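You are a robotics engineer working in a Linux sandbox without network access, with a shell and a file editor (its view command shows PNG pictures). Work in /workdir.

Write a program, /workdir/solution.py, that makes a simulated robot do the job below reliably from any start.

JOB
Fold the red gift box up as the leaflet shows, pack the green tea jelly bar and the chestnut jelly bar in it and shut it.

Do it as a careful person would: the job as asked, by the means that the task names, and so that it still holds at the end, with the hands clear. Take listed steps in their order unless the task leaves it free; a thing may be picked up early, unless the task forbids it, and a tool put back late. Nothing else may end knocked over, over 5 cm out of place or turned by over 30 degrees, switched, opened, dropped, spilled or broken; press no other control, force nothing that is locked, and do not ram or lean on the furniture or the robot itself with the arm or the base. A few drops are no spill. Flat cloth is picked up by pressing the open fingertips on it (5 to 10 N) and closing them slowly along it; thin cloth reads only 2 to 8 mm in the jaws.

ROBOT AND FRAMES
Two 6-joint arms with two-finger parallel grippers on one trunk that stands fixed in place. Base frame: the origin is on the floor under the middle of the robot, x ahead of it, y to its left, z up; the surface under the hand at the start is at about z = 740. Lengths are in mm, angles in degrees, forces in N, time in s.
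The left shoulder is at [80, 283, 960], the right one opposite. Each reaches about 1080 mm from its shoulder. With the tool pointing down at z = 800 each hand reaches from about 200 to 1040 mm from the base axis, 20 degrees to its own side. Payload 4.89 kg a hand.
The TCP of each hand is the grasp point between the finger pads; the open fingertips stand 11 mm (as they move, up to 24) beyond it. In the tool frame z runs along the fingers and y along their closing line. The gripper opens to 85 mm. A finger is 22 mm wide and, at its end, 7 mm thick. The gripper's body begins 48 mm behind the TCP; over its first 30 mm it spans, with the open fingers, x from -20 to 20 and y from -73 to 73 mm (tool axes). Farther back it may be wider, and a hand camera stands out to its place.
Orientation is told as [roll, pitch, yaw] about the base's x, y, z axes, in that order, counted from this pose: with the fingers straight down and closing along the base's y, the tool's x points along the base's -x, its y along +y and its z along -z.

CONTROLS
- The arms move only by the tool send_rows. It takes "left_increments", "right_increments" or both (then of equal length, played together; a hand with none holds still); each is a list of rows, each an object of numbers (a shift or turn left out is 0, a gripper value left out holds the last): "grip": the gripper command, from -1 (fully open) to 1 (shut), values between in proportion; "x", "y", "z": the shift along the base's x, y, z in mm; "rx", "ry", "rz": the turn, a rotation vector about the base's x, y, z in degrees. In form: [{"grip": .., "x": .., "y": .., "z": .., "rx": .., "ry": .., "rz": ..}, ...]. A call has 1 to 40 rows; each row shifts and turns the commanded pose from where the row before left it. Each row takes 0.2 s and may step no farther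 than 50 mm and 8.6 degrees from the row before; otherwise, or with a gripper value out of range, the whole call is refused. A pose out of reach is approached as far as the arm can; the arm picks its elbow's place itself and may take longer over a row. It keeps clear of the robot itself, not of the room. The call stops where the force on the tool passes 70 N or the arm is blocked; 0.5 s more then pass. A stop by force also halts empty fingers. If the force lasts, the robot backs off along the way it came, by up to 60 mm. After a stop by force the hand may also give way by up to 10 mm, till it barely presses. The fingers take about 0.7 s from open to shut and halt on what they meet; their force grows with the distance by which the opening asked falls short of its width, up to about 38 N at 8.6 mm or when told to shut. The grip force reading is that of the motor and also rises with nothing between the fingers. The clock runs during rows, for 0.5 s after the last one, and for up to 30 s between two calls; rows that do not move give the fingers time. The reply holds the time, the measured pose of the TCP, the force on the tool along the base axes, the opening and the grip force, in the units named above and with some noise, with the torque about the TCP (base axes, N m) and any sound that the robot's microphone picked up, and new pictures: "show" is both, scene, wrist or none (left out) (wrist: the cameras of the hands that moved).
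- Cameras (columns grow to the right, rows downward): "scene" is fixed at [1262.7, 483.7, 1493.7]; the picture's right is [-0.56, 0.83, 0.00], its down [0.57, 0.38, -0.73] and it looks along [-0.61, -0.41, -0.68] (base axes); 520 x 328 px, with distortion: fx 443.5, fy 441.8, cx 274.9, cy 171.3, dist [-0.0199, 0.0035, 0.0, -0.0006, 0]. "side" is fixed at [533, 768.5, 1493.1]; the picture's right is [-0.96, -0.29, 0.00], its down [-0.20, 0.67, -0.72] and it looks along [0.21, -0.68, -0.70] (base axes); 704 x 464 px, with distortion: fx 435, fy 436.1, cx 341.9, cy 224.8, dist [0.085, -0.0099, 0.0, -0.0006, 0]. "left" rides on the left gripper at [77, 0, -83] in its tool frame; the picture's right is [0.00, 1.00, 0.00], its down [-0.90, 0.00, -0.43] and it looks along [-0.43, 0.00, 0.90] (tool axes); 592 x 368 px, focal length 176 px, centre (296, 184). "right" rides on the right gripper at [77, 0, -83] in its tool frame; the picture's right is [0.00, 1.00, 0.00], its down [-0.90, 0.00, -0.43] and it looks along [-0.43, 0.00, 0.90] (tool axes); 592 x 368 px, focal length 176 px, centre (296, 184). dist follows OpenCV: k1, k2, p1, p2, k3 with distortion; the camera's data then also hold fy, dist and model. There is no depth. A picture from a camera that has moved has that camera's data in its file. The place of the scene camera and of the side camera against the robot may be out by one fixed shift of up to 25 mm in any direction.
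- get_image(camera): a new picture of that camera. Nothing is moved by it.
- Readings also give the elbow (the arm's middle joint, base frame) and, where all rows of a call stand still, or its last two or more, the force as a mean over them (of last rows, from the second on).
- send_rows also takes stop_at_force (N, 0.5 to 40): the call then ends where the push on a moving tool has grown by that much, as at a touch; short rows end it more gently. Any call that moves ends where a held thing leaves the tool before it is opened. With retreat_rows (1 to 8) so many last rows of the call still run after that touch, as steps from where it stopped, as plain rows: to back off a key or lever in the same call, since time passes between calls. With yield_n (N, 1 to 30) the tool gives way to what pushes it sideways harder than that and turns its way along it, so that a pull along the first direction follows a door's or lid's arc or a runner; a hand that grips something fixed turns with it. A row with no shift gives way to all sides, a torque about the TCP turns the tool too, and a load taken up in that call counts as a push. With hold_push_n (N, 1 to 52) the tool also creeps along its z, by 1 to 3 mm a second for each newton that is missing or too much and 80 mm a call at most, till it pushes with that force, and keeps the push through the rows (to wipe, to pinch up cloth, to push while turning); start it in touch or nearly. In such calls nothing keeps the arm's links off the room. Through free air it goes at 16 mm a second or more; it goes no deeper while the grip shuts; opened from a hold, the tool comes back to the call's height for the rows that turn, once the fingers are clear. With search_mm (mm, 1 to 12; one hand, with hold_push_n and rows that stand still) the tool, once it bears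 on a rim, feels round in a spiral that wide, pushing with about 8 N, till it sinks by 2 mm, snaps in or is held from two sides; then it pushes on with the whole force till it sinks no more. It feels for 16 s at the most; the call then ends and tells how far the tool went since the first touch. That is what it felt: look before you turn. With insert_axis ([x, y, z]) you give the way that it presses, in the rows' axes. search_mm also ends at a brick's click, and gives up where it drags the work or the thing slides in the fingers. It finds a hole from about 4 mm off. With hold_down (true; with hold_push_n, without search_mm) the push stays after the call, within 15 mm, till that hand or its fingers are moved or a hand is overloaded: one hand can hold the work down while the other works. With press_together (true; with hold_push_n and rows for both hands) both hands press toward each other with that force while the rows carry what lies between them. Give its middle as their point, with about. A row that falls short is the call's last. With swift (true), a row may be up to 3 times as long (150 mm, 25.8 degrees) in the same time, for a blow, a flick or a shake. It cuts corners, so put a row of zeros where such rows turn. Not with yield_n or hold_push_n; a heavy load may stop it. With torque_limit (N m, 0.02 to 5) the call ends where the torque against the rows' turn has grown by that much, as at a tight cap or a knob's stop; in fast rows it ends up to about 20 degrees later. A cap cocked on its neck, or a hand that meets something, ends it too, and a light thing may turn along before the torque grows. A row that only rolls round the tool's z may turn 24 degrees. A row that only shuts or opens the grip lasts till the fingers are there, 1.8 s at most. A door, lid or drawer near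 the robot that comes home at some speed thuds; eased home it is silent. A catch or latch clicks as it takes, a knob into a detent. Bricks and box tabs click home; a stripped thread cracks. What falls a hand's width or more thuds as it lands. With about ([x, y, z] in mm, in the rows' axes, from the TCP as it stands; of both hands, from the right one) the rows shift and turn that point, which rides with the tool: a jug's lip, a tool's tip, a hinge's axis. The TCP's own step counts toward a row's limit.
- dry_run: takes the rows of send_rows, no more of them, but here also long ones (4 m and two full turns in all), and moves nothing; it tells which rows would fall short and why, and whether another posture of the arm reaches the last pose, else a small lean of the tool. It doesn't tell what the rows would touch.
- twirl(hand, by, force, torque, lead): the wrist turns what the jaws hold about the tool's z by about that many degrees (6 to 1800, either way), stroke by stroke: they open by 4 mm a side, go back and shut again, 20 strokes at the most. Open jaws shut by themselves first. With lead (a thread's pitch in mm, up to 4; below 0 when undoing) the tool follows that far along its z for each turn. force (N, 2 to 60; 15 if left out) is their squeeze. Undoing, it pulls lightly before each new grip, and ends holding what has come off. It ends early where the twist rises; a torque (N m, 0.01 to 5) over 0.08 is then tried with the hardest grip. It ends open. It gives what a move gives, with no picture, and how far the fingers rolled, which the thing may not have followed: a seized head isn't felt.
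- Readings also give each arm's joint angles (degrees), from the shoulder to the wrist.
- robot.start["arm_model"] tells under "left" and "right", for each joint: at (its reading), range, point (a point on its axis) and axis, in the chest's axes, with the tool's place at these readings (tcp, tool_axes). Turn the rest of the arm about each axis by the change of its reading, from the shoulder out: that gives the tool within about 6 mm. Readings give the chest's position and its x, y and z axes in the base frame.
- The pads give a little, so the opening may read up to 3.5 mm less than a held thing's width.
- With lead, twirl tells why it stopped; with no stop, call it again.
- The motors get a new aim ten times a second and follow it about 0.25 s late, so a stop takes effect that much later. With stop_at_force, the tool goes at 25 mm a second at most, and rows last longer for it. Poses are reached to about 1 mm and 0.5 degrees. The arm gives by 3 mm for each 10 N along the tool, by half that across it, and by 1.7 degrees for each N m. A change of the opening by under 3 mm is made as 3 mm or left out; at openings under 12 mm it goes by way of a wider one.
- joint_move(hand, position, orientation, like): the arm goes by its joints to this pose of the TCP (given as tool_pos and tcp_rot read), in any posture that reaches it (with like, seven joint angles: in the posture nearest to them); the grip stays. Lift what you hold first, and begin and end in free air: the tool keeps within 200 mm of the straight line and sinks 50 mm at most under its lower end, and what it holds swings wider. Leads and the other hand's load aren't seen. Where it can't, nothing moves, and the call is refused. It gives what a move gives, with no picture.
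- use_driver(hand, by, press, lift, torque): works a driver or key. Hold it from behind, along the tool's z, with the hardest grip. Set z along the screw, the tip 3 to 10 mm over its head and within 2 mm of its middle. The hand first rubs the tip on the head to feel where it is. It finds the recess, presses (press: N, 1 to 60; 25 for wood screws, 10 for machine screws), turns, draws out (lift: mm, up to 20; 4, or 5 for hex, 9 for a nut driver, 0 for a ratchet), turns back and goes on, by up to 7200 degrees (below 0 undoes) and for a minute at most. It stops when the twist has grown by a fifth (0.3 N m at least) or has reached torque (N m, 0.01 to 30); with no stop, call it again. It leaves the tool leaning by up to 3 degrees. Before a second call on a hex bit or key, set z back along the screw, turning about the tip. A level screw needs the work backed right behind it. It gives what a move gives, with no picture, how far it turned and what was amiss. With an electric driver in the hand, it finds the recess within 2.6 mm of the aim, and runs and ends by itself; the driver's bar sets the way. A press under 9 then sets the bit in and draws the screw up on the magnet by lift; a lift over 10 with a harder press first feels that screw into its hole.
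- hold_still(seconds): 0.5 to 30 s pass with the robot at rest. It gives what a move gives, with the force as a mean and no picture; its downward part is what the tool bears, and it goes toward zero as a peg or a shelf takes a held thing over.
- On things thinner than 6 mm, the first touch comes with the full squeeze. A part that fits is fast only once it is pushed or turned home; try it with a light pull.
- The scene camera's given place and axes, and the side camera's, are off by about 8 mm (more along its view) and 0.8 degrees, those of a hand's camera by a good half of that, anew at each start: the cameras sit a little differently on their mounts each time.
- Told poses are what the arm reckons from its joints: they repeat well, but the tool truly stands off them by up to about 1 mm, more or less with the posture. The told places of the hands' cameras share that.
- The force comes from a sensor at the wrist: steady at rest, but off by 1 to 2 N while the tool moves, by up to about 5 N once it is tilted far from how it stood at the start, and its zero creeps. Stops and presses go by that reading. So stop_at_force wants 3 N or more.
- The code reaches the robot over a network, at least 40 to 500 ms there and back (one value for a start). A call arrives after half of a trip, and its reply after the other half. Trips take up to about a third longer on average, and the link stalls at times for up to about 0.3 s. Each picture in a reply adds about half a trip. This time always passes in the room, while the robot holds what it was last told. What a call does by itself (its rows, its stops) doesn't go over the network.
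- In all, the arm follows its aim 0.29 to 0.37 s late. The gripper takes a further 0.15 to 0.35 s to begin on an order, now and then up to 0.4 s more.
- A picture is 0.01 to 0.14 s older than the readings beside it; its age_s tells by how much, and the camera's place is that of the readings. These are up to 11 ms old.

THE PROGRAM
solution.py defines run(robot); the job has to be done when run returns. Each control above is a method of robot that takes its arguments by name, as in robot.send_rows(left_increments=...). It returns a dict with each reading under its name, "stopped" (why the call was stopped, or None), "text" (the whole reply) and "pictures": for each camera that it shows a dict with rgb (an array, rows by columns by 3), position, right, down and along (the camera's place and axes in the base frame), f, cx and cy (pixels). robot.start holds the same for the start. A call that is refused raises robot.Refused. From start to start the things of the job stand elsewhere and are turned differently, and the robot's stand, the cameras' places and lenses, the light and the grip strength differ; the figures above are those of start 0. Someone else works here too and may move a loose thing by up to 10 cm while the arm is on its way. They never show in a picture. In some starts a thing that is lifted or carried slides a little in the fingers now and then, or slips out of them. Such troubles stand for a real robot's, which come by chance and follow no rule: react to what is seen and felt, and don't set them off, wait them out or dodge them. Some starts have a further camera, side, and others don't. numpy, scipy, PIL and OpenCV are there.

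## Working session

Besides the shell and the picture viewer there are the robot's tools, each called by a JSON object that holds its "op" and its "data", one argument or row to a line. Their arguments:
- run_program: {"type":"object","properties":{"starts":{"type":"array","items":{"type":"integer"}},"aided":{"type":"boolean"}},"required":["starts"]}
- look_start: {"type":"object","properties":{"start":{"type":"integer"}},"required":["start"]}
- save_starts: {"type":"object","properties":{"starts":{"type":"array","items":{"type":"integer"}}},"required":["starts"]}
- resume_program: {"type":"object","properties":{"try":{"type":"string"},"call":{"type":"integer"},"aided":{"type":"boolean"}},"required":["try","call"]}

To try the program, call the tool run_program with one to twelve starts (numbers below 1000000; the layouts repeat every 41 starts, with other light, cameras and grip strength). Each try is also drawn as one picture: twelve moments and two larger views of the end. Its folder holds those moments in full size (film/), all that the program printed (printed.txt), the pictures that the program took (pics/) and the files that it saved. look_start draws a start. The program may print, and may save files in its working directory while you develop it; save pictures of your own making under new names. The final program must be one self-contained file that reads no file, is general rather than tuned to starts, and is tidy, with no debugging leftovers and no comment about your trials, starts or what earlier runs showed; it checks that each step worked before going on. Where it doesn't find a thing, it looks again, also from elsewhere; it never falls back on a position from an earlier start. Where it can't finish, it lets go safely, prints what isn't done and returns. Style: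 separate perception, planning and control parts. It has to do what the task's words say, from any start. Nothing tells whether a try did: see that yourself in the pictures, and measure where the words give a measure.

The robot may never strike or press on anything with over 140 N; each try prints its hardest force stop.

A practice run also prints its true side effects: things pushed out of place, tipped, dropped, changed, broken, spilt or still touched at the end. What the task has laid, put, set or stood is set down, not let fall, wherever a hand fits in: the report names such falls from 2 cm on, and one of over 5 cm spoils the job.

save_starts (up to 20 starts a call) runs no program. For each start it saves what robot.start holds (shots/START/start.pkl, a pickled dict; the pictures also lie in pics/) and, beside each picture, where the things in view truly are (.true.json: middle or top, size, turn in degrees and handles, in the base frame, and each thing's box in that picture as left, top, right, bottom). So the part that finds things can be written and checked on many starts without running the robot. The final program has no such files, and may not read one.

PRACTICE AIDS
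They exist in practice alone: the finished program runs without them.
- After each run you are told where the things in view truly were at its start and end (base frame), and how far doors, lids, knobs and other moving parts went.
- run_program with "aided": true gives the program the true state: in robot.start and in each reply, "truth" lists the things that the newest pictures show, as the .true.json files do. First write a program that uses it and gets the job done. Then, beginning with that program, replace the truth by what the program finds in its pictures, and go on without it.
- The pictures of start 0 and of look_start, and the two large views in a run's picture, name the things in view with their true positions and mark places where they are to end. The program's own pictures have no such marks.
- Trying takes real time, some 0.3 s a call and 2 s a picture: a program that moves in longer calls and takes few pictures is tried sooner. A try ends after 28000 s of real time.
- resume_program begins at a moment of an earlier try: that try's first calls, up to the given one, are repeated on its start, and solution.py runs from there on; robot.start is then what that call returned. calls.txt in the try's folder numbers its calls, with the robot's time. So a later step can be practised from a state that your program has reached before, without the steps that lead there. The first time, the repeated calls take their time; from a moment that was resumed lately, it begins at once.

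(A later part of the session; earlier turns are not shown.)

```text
truly, parts that move: red gift box right front ear turns from 90 (shut) to 0 (open) degrees: -0 at the start, -30.7 to 168.8 on the way, 89.6 at the end; red gift box right side turns from 90 (shut) to 0 (open) degrees: -0 at the start, -0 to 89.2 on the way, 89.2 at the end; red gift box inner wall turns from 90 (shut) to 0 (open) degrees: -0 at the start, -0 to 124.3 on the way, 93.1 at the end; red gift box wall top turns from 90 (shut) to 0 (open) degrees: -0 at the start, -0 to 87.8 on the way, 86.1 at the end; red gift box front wall turns from 90 (shut) to 0 (open) degrees: -0 at the start, -0.1 to 90.5 on the way, 89.5 at the end; red gift box right lid wing turns from 90 (shut) to 0 (open) degrees: 0 at the start, 0 to 89.6 on the way, 88 at the end; red gift box right back ear turns from 90 (shut) to 0 (open) degrees: 0 at the start, -30.6 to 90.1 on the way, 89.6 at the end; red gift box left front ear turns from 90 (shut) to 0 (open) degrees: -0 at the start, -28.7 to 140.7 on the way, 89.6 at the end

start 15: the program ran to its end; ended at 168 s after 125 calls; force stops 0; side effects: none; picture: runs/056_start15/film.png
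truly, at the start (base frame, mm): red gift box middle [561.0, -88.0, 741.0], turned 115.0 degrees; green tea jelly bar middle [749.0, 269.0, 751.0], turned -110.0 degrees; red gift box inside top [560.0, -88.0, 742.0], turned 115.0 degrees; chestnut jelly bar middle [702.0, -338.0, 751.0], turned -134.0 degrees; red gift box right front ear middle [594.0, 57.0, 741.0], turned to -0.0 degrees (shut 90.0, open 0.0); red gift box left side middle [611.0, -194.0, 741.0], turned to -0.0 degrees (shut 90.0, open 0.0); red gift box left back ear middle [530.0, -232.0, 741.0], turned to 0.0 degrees (shut 90.0, open 0.0); red gift box left front ear middle [694.0, -154.0, 741.0], turned to -0.0 degrees (shut 90.0, open 0.0); red gift box left lid wing middle [443.0, -262.0, 741.0], turned to 0.0 degrees (shut 90.0, open 0.0); red gift box right side middle [511.0, 18.0, 741.0], turned to -0.0 degrees (shut 90.0, open 0.0); red gift box inner wall middle [694.0, -25.0, 741.0], turned to -0.0 degrees (shut 90.0, open 0.0); red gift box wall top middle [669.0, -37.0, 741.0], turned to -0.0 degrees (shut 90.0, open 0.0); red gift box front wall middle [643.0, -49.0, 741.0], turned to -0.0 degrees (shut 90.0, open 0.0); red gift box back wall middle [479.0, -127.0, 741.0], turned to -0.0 degrees (shut 90.0, open 0.0)
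truly, at the end (base frame, mm): red gift box middle [561.0, -88.0, 741.0], turned 115.0 degrees; green tea jelly bar middle [749.0, 269.0, 751.0], turned -110.0 degrees; red gift box inside top [560.0, -88.0, 742.0], turned 115.0 degrees; chestnut jelly bar middle [702.0, -338.0, 751.0], turned -134.0 degrees; red gift box left back ear middle [530.0, -232.0, 741.0], turned to 0.0 degrees (shut 90.0, open 0.0); red gift box left side middle [611.0, -194.0, 741.0], turned to 0.0 degrees (shut 90.0, open 0.0); red gift box back wall middle [479.0, -127.0, 741.0], turned to 0.0 degrees (shut 90.0, open 0.0); red gift box left lid wing middle [443.0, -262.0, 741.0], turned to -0.0 degrees (shut 90.0, open 0.0); red gift box left front ear middle [694.0, -154.0, 741.0], turned to -0.0 degrees (shut 90.0, open 0.0); red gift box right front ear middle [594.0, 57.0, 741.0], turned to -0.0 degrees (shut 90.0, open 0.0); red gift box lid middle [400.0, -164.0, 741.0], turned to -0.0 degrees (shut 90.0, open 0.0); red gift box front wall middle [643.0, -49.0, 741.0], turned to -0.0 degrees (shut 90.0, open 0.0); red gift box wall top middle [669.0, -37.0, 741.0], turned to -0.0 degrees (shut 90.0, open 0.0); red gift box right side middle [511.0, 18.0, 741.0], turned to 0.0 degrees (shut 90.0, open 0.0)
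truly, parts that move: red gift box right front ear turns from 90 (shut) to 0 (open) degrees: -0 at the start, -0 to -0 on the way, -0 at the end; red gift box left side turns from 90 (shut) to 0 (open) degrees: -0 at the start, -0 to -0 on the way, 0 at the end; red gift box left back ear turns from 90 (shut) to 0 (open) degrees: 0 at the start, 0 to 0 on the way, 0 at the end; red gift box left front ear turns from 90 (shut) to 0 (open) degrees: -0 at the start, -0 to -0 on the way, -0 at the end; red gift box left lid wing turns from 90 (shut) to 0 (open) degrees: 0 at the start, 0 to 0 on the way, -0 at the end; red gift box right side turns from 90 (shut) to 0 (open) degrees: -0 at the start, -0 to -0 on the way, 0 at the end; red gift box inner wall turns from 90 (shut) to 0 (open) degrees: -0 at the start, -0 to -0 on the way, -0 at the end; red gift box wall top turns from 90 (shut) to 0 (open) degrees: -0 at the start, -0 to -0 on the way, -0 at the end
Backing off: the chestnut jelly bar is not where it was
Backing off: the chestnut jelly bar is not where it was
Backing off: the chestnut jelly bar is not where it was
Backing off: the chestnut jelly bar is not where it was
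Backing off: the chestnut jelly bar is not where it was
Backing off: the chestnut jelly bar is not where it was
Backing off: the chestnut jelly bar is not where it was
Backing off: the chestnut jelly bar is not where it was
Backing off: the chestnut jelly bar is not where it was
Backing off: the chestnut jelly bar is not where it was
Backing off: the chestnut jelly bar is not where it was
Backing off: the chestnut jelly bar is not where it was
FAILED 1 lay the blank square to the robot it did not work in several tries call 125

start 17: the program ran to its end; ended at 658 s after 328 calls; force stops 0; side effects: none; picture: runs/056_start17/film.png
truly, at the start (base frame, mm): red gift box middle [691.0, 18.0, 741.0], turned 119.0 degrees; green tea jelly bar middle [662.0, 312.0, 751.0], turned 49.0 degrees; red gift box inside top [690.0, 18.0, 742.0], turned 119.0 degrees; chestnut jelly bar middle [600.0, -334.0, 751.0], turned 125.0 degrees; red gift box right side middle [635.0, 121.0, 741.0], turned to -0.0 degrees (shut 90.0, open 0.0); red gift box left back ear middle [668.0, -127.0, 741.0], turned to 0.0 degrees (shut 90.0, open 0.0); red gift box right front ear middle [715.0, 165.0, 741.0], turned to -0.0 degrees (shut 90.0, open 0.0); red gift box left lid wing middle [583.0, -162.0, 741.0], turned to 0.0 degrees (shut 90.0, open 0.0); red gift box right back ear middle [556.0, 78.0, 741.0], turned to 0.0 degrees (shut 90.0, open 0.0); red gift box left side middle [747.0, -84.0, 741.0], turned to -0.0 degrees (shut 90.0, open 0.0); red gift box right lid wing middle [480.0, 26.0, 741.0], turned to 0.0 degrees (shut 90.0, open 0.0); red gift box left front ear middle [827.0, -40.0, 741.0], turned to -0.0 degrees (shut 90.0, open 0.0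); green plug middle [730.0, -586.0, 747.0], turned -90.0 degrees; red gift box back wall middle [611.0, -25.0, 741.0], turned to -0.0 degrees (shut 90.0, open 0.0); red gift box lid middle [535.0, -67.0, 741.0], turned to 0.0 degrees (shut 90.0, open 0.0); red gift box front wall middle [770.0, 62.0, 741.0], turned to -0.0 degrees (shut 90.0, open 0.0)
truly, at the end (base frame, mm): red gift box middle [569.0, -1.0, 741.0], turned -93.0 degrees; green tea jelly bar middle [571.0, 32.0, 753.0], turned 88.0 degrees; red gift box inside top [570.0, -1.0, 742.0], turned -93.0 degrees; chestnut jelly bar middle [570.0, -37.0, 753.0], turned 87.0 degrees; red gift box right lid wing middle [567.0, -90.0, 773.0], turned to 88.0 degrees (shut 90.0, open 0.0); red gift box left lid wing middle [575.0, 87.0, 773.0], turned to 88.0 degrees (shut 90.0, open 0.0); red gift box right side middle [565.0, -93.0, 767.0], turned to 89.3 degrees (shut 90.0, open 0.0); red gift box left side middle [573.0, 90.0, 767.0], turned to 89.3 degrees (shut 90.0, open 0.0); red gift box right back ear middle [628.0, -68.0, 767.0], turned to 89.5 degrees (shut 90.0, open 0.0); red gift box left front ear middle [509.0, 63.0, 767.0], turned to 89.6 degrees (shut 90.0, open 0.0); red gift box left back ear middle [634.0, 59.0, 767.0], turned to 89.5 degrees (shut 90.0, open 0.0); red gift box lid middle [574.0, -2.0, 792.0], turned to 92.7 degrees (shut 90.0, open 0.0); red gift box right front ear middle [504.0, -61.0, 767.0], turned to 89.6 degrees (shut 90.0, open 0.0); red gift box wall top middle [506.0, 1.0, 793.0], turned to 85.7 degrees (shut 90.0, open 0.0); red gift box lid flap middle [512.0, 1.0, 770.0], turned to 87.1 degrees (shut 90.0, open 0.0); red gift box back wall middle [634.0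, -4.0, 767.0], turned to 87.7 degrees (shut 90.0, open 0.0)
truly, parts that move: red gift box right side turns from 90 (shut) to 0 (open) degrees: -0 at the start, -0 to 89.3 on the way, 89.3 at the end; red gift box left back ear turns from 90 (shut) to 0 (open) degrees: 0 at the start, -34.9 to 90.6 on the way, 89.5 at the end; red gift box right front ear turns from 90 (shut) to 0 (open) degrees: -0 at the start, -32.8 to 138.4 on the way, 89.6 at the end; red gift box left lid wing turns from 90 (shut) to 0 (open) degrees: 0 at the start, 0 to 88 on the way, 88 at the end; red gift box right back ear turns from 90 (shut) to 0 (open) degrees: 0 at the start, -35.3 to 90.1 on the way, 89.5 at the end; red gift box left side turns from 90 (shut) to 0 (open) degrees: -0 at the start, -0 to 91.5 on the way, 89.3 at the end; red gift box right lid wing turns from 90 (shut) to 0 (open) degrees: 0 at the start, 0 to 90 on the way, 88 at the end; red gift box left front ear turns from 90 (shut) to 0 (open) degrees: -0 at the start, -32.7 to 140.4 on the way, 89.6 at the end
Backing off: the green tea jelly bar is not where it was

start 18: the program ran to its end; ended at 590 s after 322 calls; force stops 0; side effects: none; picture: runs/056_start18/film.png
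truly, at the start (base frame, mm): red gift box middle [751.0, -21.0, 741.0], turned 6.0 degrees; green tea jelly bar middle [624.0, 299.0, 751.0], turned -140.0 degrees; red gift box inside top [751.0, -20.0, 742.0], turned 6.0 degrees; chestnut jelly bar middle [755.0, -274.0, 751.0], turned 103.0 degrees; red gift box left lid wing middle [627.0, 149.0, 741.0], turned to 0.0 degrees (shut 90.0, open 0.0); red gift box lid flap middle [726.0, 238.0, 741.0], turned to -0.0 degrees (shut 90.0, open 0.0); red gift box lid middle [734.0, 156.0, 741.0], turned to 0.0 degrees (shut 90.0, open 0.0); red gift box left back ear middle [626.0, 57.0, 741.0], turned to 0.0 degrees (shut 90.0, open 0.0); red gift box back wall middle [743.0, 69.0, 741.0], turned to -0.0 degrees (shut 90.0, open 0.0); red gift box right lid wing middle [841.0, 170.0, 741.0], turned to 0.0 degrees (shut 90.0, open 0.0); red gift box left side middle [635.0, -32.0, 741.0], turned to -0.0 degrees (shut 90.0, open 0.0); red gift box left front ear middle [644.0, -123.0, 741.0], turned to -0.0 degrees (shut 90.0, open 0.0); red gift box right back ear middle [859.0, 80.0, 741.0], turned to 0.0 degrees (shut 90.0, open 0.0); red gift box inner wall middle [766.0, -167.0, 741.0], turned to -0.0 degrees (shut 90.0, open 0.0); red gift box wall top middle [763.0, -140.0, 741.0], turned to -0.0 degrees (shut 90.0, open 0.0); red gift box front wall middle [760.0, -111.0, 741.0], turned to -0.0 degrees (shut 90.0, open 0.0)
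truly, at the end (base frame, mm): red gift box middle [565.0, -1.0, 741.0], turned -91.0 degrees; green tea jelly bar middle [567.0, 37.0, 753.0], turned -90.0 degrees; red gift box inside top [566.0, -1.0, 742.0], turned -91.0 degrees; chestnut jelly bar middle [566.0, -35.0, 753.0], turned 89.0 degrees; red gift box left lid wing middle [569.0, 87.0, 772.0], turned to 88.0 degrees (shut 90.0, open 0.0); red gift box right lid wing middle [565.0, -89.0, 772.0], turned to 88.0 degrees (shut 90.0, open 0.0); red gift box right back ear middle [626.0, -66.0, 767.0], turned to 89.7 degrees (shut 90.0, open 0.0); red gift box left back ear middle [629.0, 61.0, 767.0], turned to 89.7 degrees (shut 90.0, open 0.0); red gift box left side middle [567.0, 90.0, 767.0], turned to 89.3 degrees (shut 90.0, open 0.0); red gift box right side middle [563.0, -92.0, 767.0], turned to 89.3 degrees (shut 90.0, open 0.0); red gift box lid middle [570.0, -1.0, 792.0], turned to 93.1 degrees (shut 90.0, open 0.0); red gift box back wall middle [630.0, -3.0, 767.0], turned to 87.8 degrees (shut 90.0, open 0.0); red gift box left front ear middle [504.0, 62.0, 767.0], turned to 89.6 degrees (shut 90.0, open 0.0); red gift box right front ear middle [501.0, -62.0, 767.0], turned to 89.6 degrees (shut 90.0, open 0.0); red gift box wall top middle [502.0, 0.0, 793.0], turned to 86.0 degrees (shut 90.0, open 0.0)
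truly, parts that move: red gift box left lid wing turns from 90 (shut) to 0 (open) degrees: 0 at the start, 0 to 88 on the way, 88 at the end; red gift box lid flap turns from 90 (shut) to 0 (open) degrees: -0 at the start, -0 to 110 on the way, 86.8 at the end; red gift box lid turns from 90 (shut) to 0 (open) degrees: 0 at the start, -1.4 to 93.1 on the way, 93.1 at the end; red gift box left back ear turns from 90 (shut) to 0 (open) degrees: 0 at the start, -34.9 to 161.8 on the way, 89.7 at the end; red gift box back wall turns from 90 (shut) to 0 (open) degrees: -0 at the start, -0.1 to 90.5 on the way, 87.8 at the end; red gift box right lid wing turns from 90 (shut) to 0 (open) degrees: 0 at the start, 0 to 89.9 on the way, 88 at the end; red gift box left side turns from 90 (shut) to 0 (open) degrees: -0 at the start, -0 to 89.3 on the way, 89.3 at the end; red gift box left front ear turns from 90 (shut) to 0 (open) degrees: -0 at the start, -32.7 to 138.8 on the way, 89.6 at the end

start 21: the program ran to its end; ended at 619 s after 328 calls; force stops 0; side effects: none; picture: runs/056_start21/film.png
truly, at the start (base frame, mm): red gift box middle [788.0, -35.0, 741.0], turned 38.0 degrees; green tea jelly bar middle [688.0, 282.0, 751.0], turned 104.0 degrees; red gift box inside top [787.0, -34.0, 742.0], turned 38.0 degrees; chestnut jelly bar middle [649.0, -288.0, 751.0], turned 174.0 degrees; red gift box lid flap middle [629.0, 171.0, 741.0], turned to -0.0 degrees (shut 90.0, open 0.0); red gift box lid middle [679.0, 105.0, 741.0], turned to 0.0 degrees (shut 90.0, open 0.0); red gift box right lid wing middle [762.0, 173.0, 741.0], turned to 0.0 degrees (shut 90.0, open 0.0); red gift box left lid wing middle [592.0, 42.0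, 741.0], turned to 0.0 degrees (shut 90.0, open 0.0); red gift box left front ear middle [752.0, -179.0, 741.0], turned to -0.0 degrees (shut 90.0, open 0.0); red gift box back wall middle [733.0, 36.0, 741.0], turned to -0.0 degrees (shut 90.0, open 0.0); red gift box right back ear middle [825.0, 107.0, 741.0], turned to 0.0 degrees (shut 90.0, open 0.0); red gift box left side middle [695.0, -107.0, 741.0], turned to -0.0 degrees (shut 90.0, open 0.0); red gift box left back ear middle [641.0, -36.0, 741.0], turned to 0.0 degrees (shut 90.0, open 0.0); red gift box right side middle [881.0, 36.0, 741.0], turned to -0.0 degrees (shut 90.0, open 0.0); red gift box wall top middle [861.0, -130.0, 741.0], turned to -0.0 degrees (shut 90.0, open 0.0); red gift box front wall middle [843.0, -107.0, 741.0], turned to -0.0 degrees (shut 90.0, open 0.0)
truly, at the end (base frame, mm): red gift box middle [564.0, -2.0, 741.0], turned -94.0 degrees; green tea jelly bar middle [570.0, 37.0, 753.0], turned 87.0 degrees; red gift box inside top [565.0, -2.0, 742.0], turned -94.0 degrees; chestnut jelly bar middle [561.0, -36.0, 753.0], turned 87.0 degrees; red gift box right back ear middle [622.0, -69.0, 767.0], turned to 89.6 degrees (shut 90.0, open 0.0); red gift box left back ear middle [631.0, 58.0, 767.0], turned to 89.6 degrees (shut 90.0, open 0.0); red gift box left lid wing middle [572.0, 86.0, 772.0], turned to 88.0 degrees (shut 90.0, open 0.0); red gift box right lid wing middle [561.0, -90.0, 772.0], turned to 88.0 degrees (shut 90.0, open 0.0); red gift box left side middle [570.0, 90.0, 767.0], turned to 89.3 degrees (shut 90.0, open 0.0); red gift box right side middle [558.0, -93.0, 767.0], turned to 89.3 degrees (shut 90.0, open 0.0); red gift box lid middle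 [570.0, -2.0, 792.0], turned to 93.1 degrees (shut 90.0, open 0.0); red gift box back wall middle [630.0, -6.0, 767.0], turned to 87.7 degrees (shut 90.0, open 0.0)
truly, parts that move: red gift box lid flap turns from 90 (shut) to 0 (open) degrees: -0 at the start, -0 to 105.7 on the way, 86.8 at the end; red gift box lid turns from 90 (shut) to 0 (open) degrees: 0 at the start, -1.3 to 93.1 on the way, 93.1 at the end; red gift box right lid wing turns from 90 (shut) to 0 (open) degrees: 0 at the start, 0 to 90.2 on the way, 88 at the end; red gift box left lid wing turns from 90 (shut) to 0 (open) degrees: 0 at the start, 0 to 88 on the way, 88 at the end; red gift box left front ear turns from 90 (shut) to 0 (open) degrees: -0 at the start, -25.6 to 140.7 on the way, 89.6 at the end; red gift box back wall turns from 90 (shut) to 0 (open) degrees: -0 at the start, -0.1 to 90.5 on the way, 87.7 at the end; red gift box right back ear turns from 90 (shut) to 0 (open) degrees: 0 at the start, -34 to 90.8 on the way, 89.6 at the end; red gift box left side turns from 90 (shut) to 0 (open) degrees: -0 at the start, -0.1 to 89.3 on the way, 89.3 at the end

start 22: the program ran to its end; ended at 590 s after 282 calls; force stops 0; side effects: none; picture: runs/056_start22/film.png
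truly, at the start (base frame, mm): red gift box middle [651.0, -139.0, 741.0], turned -10.0 degrees; green tea jelly bar middle [726.0, 308.0, 751.0], turned -14.0 degrees; red gift box inside top [651.0, -138.0, 742.0], turned -10.0 degrees; chestnut jelly bar middle [716.0, -414.0, 751.0], turned -20.0 degrees; red gift box left lid wing middle [575.0, 57.0, 741.0], turned to 0.0 degrees (shut 90.0, open 0.0); red gift box inner wall middle [627.0, -284.0, 741.0], turned to -0.0 degrees (shut 90.0, open 0.0); red gift box wall top middle [631.0, -256.0, 741.0], turned to -0.0 degrees (shut 90.0, open 0.0); red gift box lid flap middle [694.0, 118.0, 741.0], turned to -0.0 degrees (shut 90.0, open 0.0); red gift box left back ear middle [551.0, -31.0, 741.0], turned to 0.0 degrees (shut 90.0, open 0.0); red gift box lid middle [680.0, 36.0, 741.0], turned to 0.0 degrees (shut 90.0, open 0.0); red gift box front wall middle [636.0, -228.0, 741.0], turned to -0.0 degrees (shut 90.0, open 0.0); red gift box right front ear middle [751.0, -248.0, 741.0], turned to -0.0 degrees (shut 90.0, open 0.0); red gift box back wall middle [666.0, -49.0, 741.0], turned to -0.0 degrees (shut 90.0, open 0.0); red gift box left front ear middle [521.0, -210.0, 741.0], turned to -0.0 degrees (shut 90.0, open 0.0); red gift box left side middle [536.0, -119.0, 741.0], turned to -0.0 degrees (shut 90.0, open 0.0); green plug middle [780.0, -686.0, 747.0], turned -90.0 degrees
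truly, at the end (base frame, mm): red gift box middle [571.0, -2.0, 741.0], turned -93.0 degrees; green tea jelly bar middle [574.0, 33.0, 753.0], turned 87.0 degrees; red gift box inside top [572.0, -2.0, 742.0], turned -93.0 degrees; chestnut jelly bar middle [571.0, -37.0, 753.0], turned -93.0 degrees; red gift box right lid wing middle [568.0, -90.0, 773.0], turned to 88.0 degrees (shut 90.0, open 0.0); red gift box left lid wing middle [577.0, 86.0, 773.0], turned to 88.0 degrees (shut 90.0, open 0.0); red gift box left side middle [575.0, 90.0, 767.0], turned to 89.3 degrees (shut 90.0, open 0.0); red gift box right side middle [566.0, -93.0, 767.0], turned to 89.3 degrees (shut 90.0, open 0.0); red gift box right back ear middle [630.0, -68.0, 767.0], turned to 90.1 degrees (shut 90.0, open 0.0); red gift box left back ear middle [636.0, 59.0, 767.0], turned to 90.1 degrees (shut 90.0, open 0.0); red gift box lid middle [576.0, -2.0, 792.0], turned to 92.3 degrees (shut 90.0, open 0.0); red gift box left front ear middle [512.0, 64.0, 767.0], turned to 89.6 degrees (shut 90.0, open 0.0); red gift box right front ear middle [505.0, -60.0, 767.0], turned to 89.6 degrees (shut 90.0, open 0.0); red gift box wall top middle [508.0, 2.0, 793.0], turned to 85.9 degrees (shut 90.0, open 0.0); red gift box back wall middle [636.0, -5.0, 767.0], turned to 88.1 degrees (shut 90.0, open 0.0); red gift box lid flap middle [514.0, 1.0, 770.0], turned to 87.6 degrees (shut 90.0, open 0.0)
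truly, parts that move: red gift box left lid wing turns from 90 (shut) to 0 (open) degrees: 0 at the start, 0 to 88 on the way, 88 at the end; red gift box inner wall turns from 90 (shut) to 0 (open) degrees: -0 at the start, -0 to 124.4 on the way, 93.2 at the end; red gift box wall top turns from 90 (shut) to 0 (open) degrees: -0 at the start, -0 to 87.7 on the way, 85.9 at the end; red gift box lid flap turns from 90 (shut) to 0 (open) degrees: -0 at the start, -0 to 107.4 on the way, 87.6 at the end; red gift box left back ear turns from 90 (shut) to 0 (open) degrees: 0 at the start, -35.7 to 90.2 on the way, 90.1 at the end; red gift box lid turns from 90 (shut) to 0 (open) degrees: 0 at the start, -1.5 to 92.3 on the way, 92.3 at the end; red gift box front wall turns from 90 (shut) to 0 (open) degrees: -0 at the start, -0.1 to 90.5 on the way, 89.5 at the end; red gift box right front ear turns from 90 (shut) to 0 (open) degrees: -0 at the start, -32.7 to 139.6 on the way, 89.6 at the end

start 26: the program ran to its end; ended at 612 s after 301 calls; force stops 0; side effects: none; picture: runs/056_start26/film.png
truly, at the start (base frame, mm): red gift box middle [664.0, 10.0, 741.0], turned -165.0 degrees; green tea jelly bar middle [809.0, 260.0, 751.0], turned -60.0 degrees; red gift box inside top [664.0, 8.0, 742.0], turned -165.0 degrees; chestnut jelly bar middle [850.0, -279.0, 751.0], turned -167.0 degrees; red gift box right lid wing middle [607.0, -193.0, 741.0], turned to 0.0 degrees (shut 90.0, open 0.0); red gift box inner wall middle [626.0, 152.0, 741.0], turned to -0.0 degrees (shut 90.0, open 0.0); red gift box wall top middle [634.0, 125.0, 741.0], turned to -0.0 degrees (shut 90.0, open 0.0); red gift box right back ear middle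 [574.0, -107.0, 741.0], turned to 0.0 degrees (shut 90.0, open 0.0); red gift box front wall middle [641.0, 97.0, 741.0], turned to -0.0 degrees (shut 90.0, open 0.0); red gift box lid flap middle [730.0, -242.0, 741.0], turned to -0.0 degrees (shut 90.0, open 0.0); red gift box lid middle [709.0, -162.0, 741.0], turned to 0.0 degrees (shut 90.0, open 0.0); red gift box right front ear middle [528.0, 68.0, 741.0], turned to -0.0 degrees (shut 90.0, open 0.0); red gift box left front ear middle [754.0, 128.0, 741.0], turned to -0.0 degrees (shut 90.0, open 0.0); red gift box back wall middle [687.0, -78.0, 741.0], turned to -0.0 degrees (shut 90.0, open 0.0); red gift box right side middle [551.0, -20.0, 741.0], turned to -0.0 degrees (shut 90.0, open 0.0); red gift box left side middle [777.0, 39.0, 741.0], turned to -0.0 degrees (shut 90.0, open 0.0)
truly, at the end (base frame, mm): red gift box middle [564.0, -2.0, 741.0], turned -93.0 degrees; green tea jelly bar middle [569.0, 34.0, 753.0], turned -93.0 degrees; red gift box inside top [565.0, -2.0, 742.0], turned -93.0 degrees; chestnut jelly bar middle [562.0, -37.0, 753.0], turned 88.0 degrees; red gift box right lid wing middle [562.0, -90.0, 773.0], turned to 88.0 degrees (shut 90.0, open 0.0); red gift box left lid wing middle [571.0, 86.0, 773.0], turned to 88.0 degrees (shut 90.0, open 0.0); red gift box right side middle [559.0, -93.0, 767.0], turned to 89.3 degrees (shut 90.0, open 0.0); red gift box left side middle [569.0, 89.0, 767.0], turned to 89.3 degrees (shut 90.0, open 0.0); red gift box right back ear middle [623.0, -69.0, 767.0], turned to 89.6 degrees (shut 90.0, open 0.0); red gift box left back ear middle [630.0, 58.0, 767.0], turned to 89.6 degrees (shut 90.0, open 0.0); red gift box lid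 middle [569.0, -2.0, 792.0], turned to 92.6 degrees (shut 90.0, open 0.0); red gift box left front ear middle [505.0, 63.0, 767.0], turned to 89.6 degrees (shut 90.0, open 0.0); red gift box right front ear middle [498.0, -61.0, 767.0], turned to 89.6 degrees (shut 90.0, open 0.0); red gift box wall top middle [501.0, 1.0, 793.0], turned to 86.0 degrees (shut 90.0, open 0.0); red gift box back wall middle [629.0, -6.0, 767.0], turned to 87.7 degrees (shut 90.0, open 0.0); red gift box lid flap middle [508.0, 1.0, 770.0], turned to 87.2 degrees (shut 90.0, open 0.0)
truly, parts that move: red gift box right lid wing turns from 90 (shut) to 0 (open) degrees: 0 at the start, 0 to 90.3 on the way, 88 at the end; red gift box inner wall turns from 90 (shut) to 0 (open) degrees: -0 at the start, -0 to 124.8 on the way, 93.1 at the end; red gift box wall top turns from 90 (shut) to 0 (open) degrees: -0 at the start, -0 to 87.7 on the way, 86 at the end; red gift box right back ear turns from 90 (shut) to 0 (open) degrees: 0 at the start, -34.6 to 90.1 on the way, 89.6 at the end; red gift box front wall turns from 90 (shut) to 0 (open) degrees: -0 at the start, -0.1 to 90.5 on the way, 89.5 at the end; red gift box lid flap turns from 90 (shut) to 0 (open) degrees: -0 at the start, -0 to 106 on the way, 87.2 at the end; red gift box lid turns from 90 (shut) to 0 (open) degrees: 0 at the start, -1.5 to 92.6 on the way, 92.6 at the end; red gift box right front ear turns from 90 (shut) to 0 (open) degrees: -0 at the start, -32.6 to 141.1 on the way, 89.6 at the end

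start 28: the program ran to its end; ended at 648 s after 350 calls; force stops 0; side effects: none; picture: runs/056_start28/film.png
truly, at the start (base frame, mm): red gift box middle [723.0, -34.0, 741.0], turned -27.0 degrees; green tea jelly bar middle [669.0, 282.0, 751.0], turned -103.0 degrees; red gift box inside top [724.0, -33.0, 742.0], turned -27.0 degrees; chestnut jelly bar middle [890.0, -278.0, 751.0], turned -5.0 degrees; red gift box left lid wing middle [711.0, 176.0, 741.0], turned to 0.0 degrees (shut 90.0, open 0.0); red gift box inner wall middle [656.0, -165.0, 741.0], turned to -0.0 degrees (shut 90.0, open 0.0); red gift box left back ear middle [661.0, 99.0, 741.0], turned to 0.0 degrees (shut 90.0, open 0.0); red gift box wall top middle [669.0, -140.0, 741.0], turned to -0.0 degrees (shut 90.0, open 0.0); red gift box front wall middle [682.0, -115.0, 741.0], turned to -0.0 degrees (shut 90.0, open 0.0); red gift box left front ear middle [578.0, -62.0, 741.0], turned to -0.0 degrees (shut 90.0, open 0.0); red gift box lid middle [805.0, 124.0, 741.0], turned to 0.0 degrees (shut 90.0, open 0.0); red gift box left side middle [619.0, 20.0, 741.0], turned to -0.0 degrees (shut 90.0, open 0.0); red gift box back wall middle [765.0, 47.0, 741.0], turned to -0.0 degrees (shut 90.0, open 0.0); red gift box lid flap middle [843.0, 198.0, 741.0], turned to -0.0 degrees (shut 90.0, open 0.0); red gift box right front ear middle [785.0, -169.0, 741.0], turned to -0.0 degrees (shut 90.0, open 0.0); red gift box right side middle [828.0, -88.0, 741.0], turned to -0.0 degrees (shut 90.0, open 0.0)
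truly, at the end (base frame, mm): red gift box middle [481.0, 208.0, 741.0], turned -118.0 degrees; green tea jelly bar middle [507.0, 238.0, 753.0], turned -116.0 degrees; red gift box inside top [482.0, 208.0, 742.0], turned -118.0 degrees; chestnut jelly bar middle [470.0, 173.0, 753.0], turned -115.0 degrees; red gift box right lid wing middle [545.0, 74.0, 841.0], turned to 86.5 degrees (shut 90.0, open 0.0); red gift box lid flap middle [620.0, 135.0, 900.0], turned to 57.3 degrees (shut 90.0, open 0.0); red gift box lid middle [600.0, 145.0, 828.0], turned to 15.3 degrees (shut 90.0, open 0.0); red gift box left lid wing middle [628.0, 231.0, 841.0], turned to 85.4 degrees (shut 90.0, open 0.0); red gift box left side middle [523.0, 289.0, 767.0], turned to 90.7 degrees (shut 90.0, open 0.0); red gift box wall top middle [425.0, 238.0, 793.0], turned to 84.8 degrees (shut 90.0, open 0.0); red gift box right back ear middle [506.0, 123.0, 767.0], turned to 89.0 degrees (shut 90.0, open 0.0); red gift box left front ear middle [454.0, 292.0, 766.0], turned to 89.6 degrees (shut 90.0, open 0.0); red gift box right side middle [438.0, 128.0, 767.0], turned to 89.0 degrees (shut 90.0, open 0.0); red gift box inner wall middle [428.0, 236.0, 768.0], turned to 94.4 degrees (shut 90.0, open 0.0); red gift box left back ear middle [566.0, 235.0, 766.0], turned to 88.5 degrees (shut 90.0, open 0.0); red gift box front wall middle [423.0, 239.0, 767.0], turned to 89.5 degrees (shut 90.0, open 0.0)
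truly, parts that move: red gift box left lid wing turns from 90 (shut) to 0 (open) degrees: 0 at the start, 0 to 86.9 on the way, 85.4 at the end; red gift box inner wall turns from 90 (shut) to 0 (open) degrees: -0 at the start, -0 to 126.2 on the way, 94.4 at the end; red gift box left back ear turns from 90 (shut) to 0 (open) degrees: 0 at the start, -36.2 to 110.4 on the way, 88.5 at the end; red gift box wall top turns from 90 (shut) to 0 (open) degrees: -0 at the start, -0 to 87.5 on the way, 84.8 at the end; red gift box front wall turns from 90 (shut) to 0 (open) degrees: -0 at the start, -0.1 to 90.5 on the way, 89.5 at the end; red gift box left front ear turns from 90 (shut) to 0 (open) degrees: -0 at the start, -33.2 to 139.9 on the way, 89.6 at the end; red gift box lid turns from 90 (shut) to 0 (open) degrees: 0 at the start, -1.9 to 31 on the way, 15.3 at the end; red gift box left side turns from 90 (shut) to 0 (open) degrees: -0 at the start, -0 to 91 on the way, 90.7 at the end
Backing off: the arm met something: stopped in row 9 (left hand): the held thing left the tool; the commanded pose is now the measured one
Backing off: the box is not to be seen as it should be
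Backing off: the arm cannot get there: row 8 (row 8: the arm would meet the robot's body; short by 22.0 mm and 7.0 degrees)
FAILED 13 shut the lid it did not work in several tries call 350
```

```bash
cd /workdir && awk '/== 1 /{f=1} f' runs/056_start15/log.txt | cut -c1-200 | head -24; echo; awk '/== 11 /{f=1} f' runs/056_start28/log.txt | grep -v get_image | cut -c1-250 | head -90
```

```text
== 1 lay the blank square to the robot after call 14 t=21.2
15 t=24.8 l[13] [573.6, 219.7, 1130.6] F[1.5, 1.3, 0.1] g85.2/0.0 r[13] [574.6, -220.3, 1130.1] F[-0.5, 0.0, -0.7] g85.2/0.1 
16 get_image {'camera': 'left'}
17 get_image {'camera': 'right'}
  look17 [561.1 -86. ] 115.4 a=1.00 err[0.1 2. ] 0.4 
  bar17 green [750.2 272.6] -109.7 a=0.92 err[1.2 3.6] 0.3
  bar17 yellow [ 703.3 -337.3] -134.6 a=0.88 err[1.3 0.7] -0.6
18 t=27.9 (l F[1.1, 0.7, 0.2]) r[6] [702.9, -337.2, 938.4] F[-0.3, 0.4, 0.1] g85.2/0.1 
19 t=29.6 (l F[0.6, 0.9, 1.1]) r[5] [703.0, -337.6, 838.7] F[0.1, 0.2, 0.0] g72.4/0.1 
20 get_image {'camera': 'right'}
  bar20 yellow [ 703.  -339.2] -133.5 a=0.84 err[ 1.  -1.2] 0.5
21 t=31.1 (l F[1.4, 0.4, 0.4]) r[3] [703.5, -339.2, 794.5] F[0.0, 0.1, 0.2] g72.4/0.1 
22 get_image {'camera': 'right'}
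  bar22 yellow none
23 t=34.4 l[12] [573.5, 219.7, 1130.6] F[1.8, 0.4, 0.1] g85.2/0.1 r[12] [703.1, -339.3, 930.3] F[0.4, 0.2, -0.3] g72.4/0.0 
24 t=36.7 l[8] [574.3, 220.4, 1130.5] F[1.2, 0.6, -0.2] g85.2/0.1 r[8] [574.0, -219.4, 1129.9] F[-0.1, -0.1, 0.1] g85.2/0.1 
25 get_image {'camera': 'left'}
26 get_image {'camera': 'right'}
  look26 [561.5 -85.8] 115.4 a=1.00 err[0.5 2.2] 0.4 
  bar26 green [750.9 272.8] -109.7 a=0.92 err[1.9 3.8] 0.3
  bar26 yellow [ 703.5 -337. ] -134.5 a=0.90 err[1.5 1. ] -0.5
27 t=39.7 (l F[0.6, 1.1, -0.4]) r[6] [704.2, -337.2, 938.3] F[-0.2, 0.2, 0.2] g85.2/0.3 
28 t=41.4 (l F[0.6, 0.3, 0.0]) r[5] [703.6, -336.6, 838.8] F[0.3, 0.1, -0.1] g72.4/0.0 
29 get_image {'camera': 'right'}

== 11 pack the green tea jelly bar after call 235 t=453.2
236 t=455.3 l[3] [584.2, 121.8, 975.9] F[0.3, 0.8, 0.5] g0.0/26.6 r[3] [583.4, -122.4, 976.4] F[-0.6, 2.1, 1.4] g0.0/27.8 
  look238 [563.6  -1.3] -87.8 a=0.97 err[0.6 0.7] 0.2 
239 t=458.8 l[12] [636.4, 304.5, 939.0] F[-0.6, -0.1, -1.1] g84.9/0.1 (r F[-0.4, 2.0, 1.5]) 
240 t=460.5 l[5] [636.9, 304.2, 839.4] F[-0.1, -0.3, -0.5] g71.9/0.1 (r F[-0.5, 1.7, 1.3]) 
  bar241 green [636.  301.2] -90.0 a=0.81 err[ 0.  -2.8] 0.0
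242 t=462.0 l[3] [635.9, 300.8, 794.1] F[-0.2, -0.3, -0.3] g71.9/0.1 (r F[-0.7, 2.0, 1.5]) 
  bar243 green [656.1 356.3] -89.0 a=0.77 err[ 1.1 -2.7] 0.0
244 t=463.1 l[1] [635.8, 301.2, 839.2] F[-0.4, -0.2, -0.9] g71.9/0.1 (r F[-1.0, 1.5, 1.3]) 
245 t=464.6 l[4] [656.0, 356.4, 839.5] F[0.1, 0.0, -1.0] g71.9/0.1 (r F[-1.1, 1.5, 1.2]) 
  bar246 green [655.1 356.5] -89.5 a=0.88 err[ 0.1 -2.5] -0.5
247 t=466.1 l[3] [655.2, 356.7, 794.7] F[0.1, 0.3, -0.6] g71.9/0.1 (r F[-1.2, 2.0, 1.0]) 
  bar248 green [655.7 356.3] -89.5 a=0.85 err[ 0.7 -2.7] -0.5
249 t=467.4 l[2] [656.1, 356.0, 795.1] F[-0.2, 0.5, -0.6] g71.9/0.2 (r F[-1.0, 1.9, 1.3]) 
250 t=469.3 l[6] [656.0, 355.9, 769.5] F[-0.3, 0.0, -0.8] g71.9/0.1 (r F[-1.1, 1.7, 1.4]) 
251 t=472.2 l[6] [655.9, 356.0, 769.6] F[-0.5, 0.3, -0.2] g52.1/19.9 (r F[-1.2, 1.9, 1.0]) 
252 t=476.9 l[20] [563.5, 33.7, 835.5] F[0.0, 0.2, -2.0] g52.1/19.5 (r F[-0.7, 1.9, 1.7]) 
253 t=478.3 l[12] [564.4, 33.5, 828.6] F[-0.3, 0.2, -2.5] g52.1/19.5 (r F[-0.7, 1.8, 1.5]) stopped in row 4 (left hand): F
254 t=481.6 l[9] [559.0, 193.4, 787.0] F[-1.1, -1.8, 2.9] g44.3/3.7 (r F[-0.9, 1.6, 1.5]) stopped in row 9 (left hand): the held thing left the tool; the commanded pose is now the measured one
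255 t=485.1 l[12] [559.6, 193.8, 929.2] F[-0.5, 0.3, -1.1] g45.0/0.1 r[12] [583.5, -122.4, 976.3] F[-1.2, 1.4, 1.3] g12.1/0.0 
256 t=488.6 l[14] [583.1, 121.6, 976.3] F[0.3, 0.9, 0.1] g0.0/25.9 r[14] [583.6, -122.4, 976.3] F[-0.9, 1.7, 1.4] g0.0/27.3 
  look258 none 
259 t=493.2 l[14] [725.8, 220.6, 1130.0] F[-0.4, -1.0, -0.6] g85.2/0.1 r[14] [726.3, -220.2, 1129.7] F[0.1, 0.4, -0.3] g85.2/0.1 
  look261 [569.9 165.4] -113.1 a=0.80 err[ 0.9 -0.6] -0.1 
262 t=495.7 l[5] [585.0, 196.6, 959.1] F[0.1, -0.1, -0.7] g85.2/0.2 (r F[0.4, 0.2, -0.7]) 
263 t=497.2 l[4] [585.8, 196.1, 899.0] F[-0.2, 0.0, -0.5] g85.2/0.0 (r F[0.1, 0.3, -0.1]) 
  bar264 green [583.6 196.6] -87.8 a=2.96 err[ 0.6 -2.4] 0.2
265 t=500.9 l[14] [588.1, 280.1, 976.2] F[0.7, 0.2, 0.5] g0.0/20.5 r[14] [587.7, 35.5, 976.0] F[-0.9, 0.9, 1.2] g0.0/27.1 
  look267 [569.2 166.7] -113.3 a=0.68 err[0.2 0.7] -0.3 
268 t=505.1 l[12] [583.1, 195.8, 939.6] F[0.0, 0.0, -0.6] g85.2/0.0 (r F[-0.5, 1.0, 1.4]) 
269 t=506.9 l[5] [583.2, 196.3, 839.3] F[-0.3, 0.1, -0.3] g60.5/0.0 (r F[-0.9, 1.0, 1.5]) 
  bar270 green [587.4 195.9] -87.9 a=3.00 err[ 4.4 -3.1] 0.1
271 t=508.3 l[3] [587.7, 195.2, 794.8] F[-0.2, -0.1, 0.0] g60.5/0.0 (r F[-0.9, 1.6, 1.3]) 
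  bar272 green [584.4 195.7] -88.0 a=3.92 err[ 1.4 -3.3] 0.0
273 t=509.6 l[2] [584.5, 195.5, 795.3] F[-0.1, 0.0, -0.7] g60.5/0.0 (r F[-1.0, 1.5, 1.2]) 
274 t=511.5 l[6] [584.3, 196.3, 769.3] F[-0.2, 0.1, 0.3] g60.5/0.1 (r F[-0.9, 1.6, 1.2]) 
275 t=513.8 l[6] [584.1, 196.3, 769.4] F[0.1, 0.0, -0.3] g52.1/19.0 (r F[-0.8, 1.4, 1.1]) 
276 t=515.8 l[6] [584.4, 198.5, 780.9] F[-0.2, -0.1, -2.0] g52.1/19.4 (r F[-0.7, 1.5, 1.4]) 
277 t=516.7 l[1] [584.3, 198.5, 779.6] F[-0.5, -0.1, -2.2] g52.1/19.1 (r F[-0.7, 1.2, 1.2]) 
278 t=518.7 l[8] [584.4, 198.4, 770.2] F[0.0, -0.1, -1.9] g52.1/19.5 (r F[-0.6, 1.2, 1.3]) stopped in row 7 (left hand): F
279 t=520.4 l[4] [584.5, 198.4, 770.4] F[0.2, -0.3, -0.6] g58.3/0.1 (r F[-0.7, 1.5, 1.4]) 
280 t=522.2 l[5] [584.6, 199.0, 880.1] F[-0.1, -0.2, -0.7] g58.3/0.0 (r F[-1.0, 1.5, 1.4]) 
281 t=525.1 l[11] [588.2, 281.1, 976.9] F[0.6, 1.1, 0.5] g0.0/26.5 r[11] [587.7, 37.1, 976.0] F[-0.9, 1.5, 1.3] g0.0/26.9 
  look283 [570.  164.3] -115.0 a=0.69 err[0.  0.3] -2.0 
284 t=528.4 l[9] [586.7, 195.6, 958.5] F[-0.4, 0.0, -0.2] g85.2/0.0 (r F[-0.9, 1.3, 1.3]) 
285 t=529.9 l[4] [586.4, 196.1, 898.7] F[-0.5, 0.2, -0.4] g85.2/0.0 (r F[-0.8, 1.7, 1.4]) 
  bar286 green [585.5 196. ] -113.2 a=1.79 err[ 2.5 -3. ] -0.2
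== 12 pack the chestnut jelly bar after call 286 t=529.9
287 t=533.1 l[11] [588.3, 277.7, 976.0] F[0.5, 0.3, 0.2] g0.0/26.9 r[11] [588.3, 33.3, 976.0] F[-0.9, 1.4, 1.1] g0.0/27.4 
  look289 [570.  164.1] -115.0 a=0.68 err[0.  0.1] -2.0 
290 t=536.8 (l F[0.6, 0.2, 0.7]) r[10] [889.2, -278.0, 939.8] F[-0.4, 0.2, 0.1] g85.2/0.1 
291 t=538.5 (l F[0.6, 0.4, 0.6]) r[5] [889.4, -277.6, 839.8] F[0.0, 0.5, 0.4] g71.9/0.0 
  bar292 yellow [ 889.  -278.1] -5.0 a=1.01 err[-1.  -0.1] 0.0
293 t=539.9 (l F[0.8, 0.7, 0.1]) r[3] [888.7, -278.3, 794.4] F[0.1, 0.3, 0.6] g71.9/0.1 
  bar294 yellow [ 888.8 -278.4] -5.0 a=1.00 err[-1.2 -0.4] -0.0
295 t=541.2 (l F[0.8, 0.8, 0.1]) r[2] [888.7, -278.0, 795.5] F[0.3, 0.0, 0.0] g71.9/0.2 
296 t=543.1 (l F[0.7, 0.6, 0.0]) r[6] [888.8, -278.2, 769.9] F[0.9, 0.9, -0.5] g71.9/0.1 
297 t=545.7 (l F[0.5, 0.7, 0.0]) r[6] [888.9, -278.2, 770.1] F[0.4, 1.4, 2.0] g52.1/19.9 
298 t=552.2 (l F[0.2, 0.7, 0.5]) r[29] [558.6, 131.8, 835.7] F[-0.2, -0.3, -1.6] g52.1/19.5 
299 t=555.3 (l F[0.2, 0.7, 0.6]) r[12] [559.2, 132.0, 779.6] F[0.5, 0.5, -0.7] g52.1/19.7 
300 t=557.1 (l F[0.5, 0.6, 0.4]) r[8] [558.9, 131.7, 772.3] F[0.1, 0.6, -0.9] g52.1/20.1 stopped in row 6 (right hand): F
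301 t=559.0 (l F[0.5, 0.8, 0.5]) r[4] [558.9, 131.7, 772.2] F[0.1, 0.9, 0.5] g58.3/0.1 
302 t=560.7 (l F[0.4, 0.7, 0.3]) r[5] [558.6, 131.4, 882.6] F[-0.1, 0.3, -0.4] g58.3/0.0 
303 t=564.6 l[16] [588.3, 277.5, 976.0] F[0.4, 0.6, 0.3] g0.0/27.4 r[16] [588.1, 34.0, 976.2] F[-1.7, 2.1, 1.2] g0.0/26.3 
  look305 [569.5 164.9] -113.6 a=0.66 err[-0.5  0.9] -0.6 
306 t=569.1 (l F[0.2, 1.0, -0.1]) r[14] [557.1, 132.1, 959.5] F[0.2, -0.3, -0.1] g85.2/0.0 
307 t=570.7 (l F[0.4, 0.8, 0.1]) r[4] [557.3, 132.1, 899.2] F[0.2, 0.3, 0.6] g85.2/0.1 
  bar308 green [582.3 201.1] -113.3 a=1.78 err[-0.7  2.1] -0.3
  bar308 yellow [559.8 131.8] -115.3 a=1.35 err[ 0.8 -0.2] -0.3
== 13 shut the lid after call 308 t=570.7
309 t=574.9 l[16] [587.4, 279.3, 976.1] F[0.8, 0.7, 0.3] g0.0/27.2 r[16] [587.8, 35.3, 975.8] F[-1.2, 1.9, 1.6] g0.0/27.0 
  look311 [569.6 164.2] -115.0 a=0.69 err[-0.4  0.2] -2.0 
312 t=580.4 l[19] [451.0, 153.1, 785.5] F[-0.5, 1.5, 0.1] g0.0/26.9 r[19] [645.6, -37.5, 766.2] F[-1.4, 2.0, 2.3] g0.0/27.6 
313 t=581.5 l[2] [464.6, 147.0, 784.4] F[-0.9, 1.2, 0.4] g0.0/27.3 (r F[-1.4, 2.3, 2.4]) 
314 t=588.6 (l F[-38.1, 25.6, 0.5]) r[32] [545.0, 73.7, 870.2] F[36.4, -22.9, 31.4] g0.0/27.1 
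315 t=591.3 l[10] [486.9, 209.9, 872.2] F[-0.6, 0.9, 1.0] g0.0/26.8 (r F[-1.6, 1.7, 1.7]) 
316 t=593.5 l[7] [514.0, 197.6, 840.6] F[-0.6, 1.6, 0.0] g0.0/27.5 (r F[-1.5, 1.8, 1.6]) 
317 t=595.4 l[6] [505.3, 201.6, 821.8] F[0.1, 0.9, 0.7] g0.0/27.3 r[6] [520.2, 88.4, 833.7] F[-1.2, 1.6, 2.5] g0.0/27.0 
318 t=596.9 l[3] [474.5, 215.6, 908.6] F[0.2, 1.3, 0.0] g0.0/27.1 (r F[-0.6, 1.5, 2.2]) 
319 t=600.0 (l F[0.0, 1.4, 0.0]) r[12] [516.3, 90.8, 811.4] F[-1.4, 1.7, 2.7] g0.0/27.8 
320 t=601.9 (l F[0.0, 1.3, 0.0]) r[6] [516.1, 90.9, 901.1] F[-1.2, 1.7, 1.3] g0.0/27.3 
321 t=605.9 l[16] [588.0, 278.0, 976.1] F[0.5, 0.6, 0.3] g0.0/27.7 r[16] [587.7, 33.6, 977.0] F[-1.1, 1.7, 0.7] g0.0/27.4 
  look323 none BW=89/43 LID=91/15 FL=88/57
  look323 none BW=48/43 LID=34/15 FL=48/57
  look323 none BW=27/43 LID=-1/15 FL=58/57
324 t=612.0 l[14] [725.2, 220.3, 1131.2] F[-0.3, -0.1, -0.6] g85.2/0.1 r[14] [725.1, -220.3, 1130.3] F[-0.2, 0.8, 0.4] g84.9/0.0 
  look326 none BW=89/43 LID=91/15 FL=88/57
  look326 none BW=48/43 LID=34/15 FL=48/57
  look326 [469.1 214.2] -117.6 a=0.56 err[-11.9   6.2] 0.4 BW=48/43 LID=4/15 FL=37/57
327 t=618.4 l[14] [486.9, 327.3, 976.4] F[1.0, 1.0, 0.5] g0.0/27.5 r[14] [486.4, 84.2, 976.7] F[-0.6, 1.5, 1.1] g0.0/27.2 
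```

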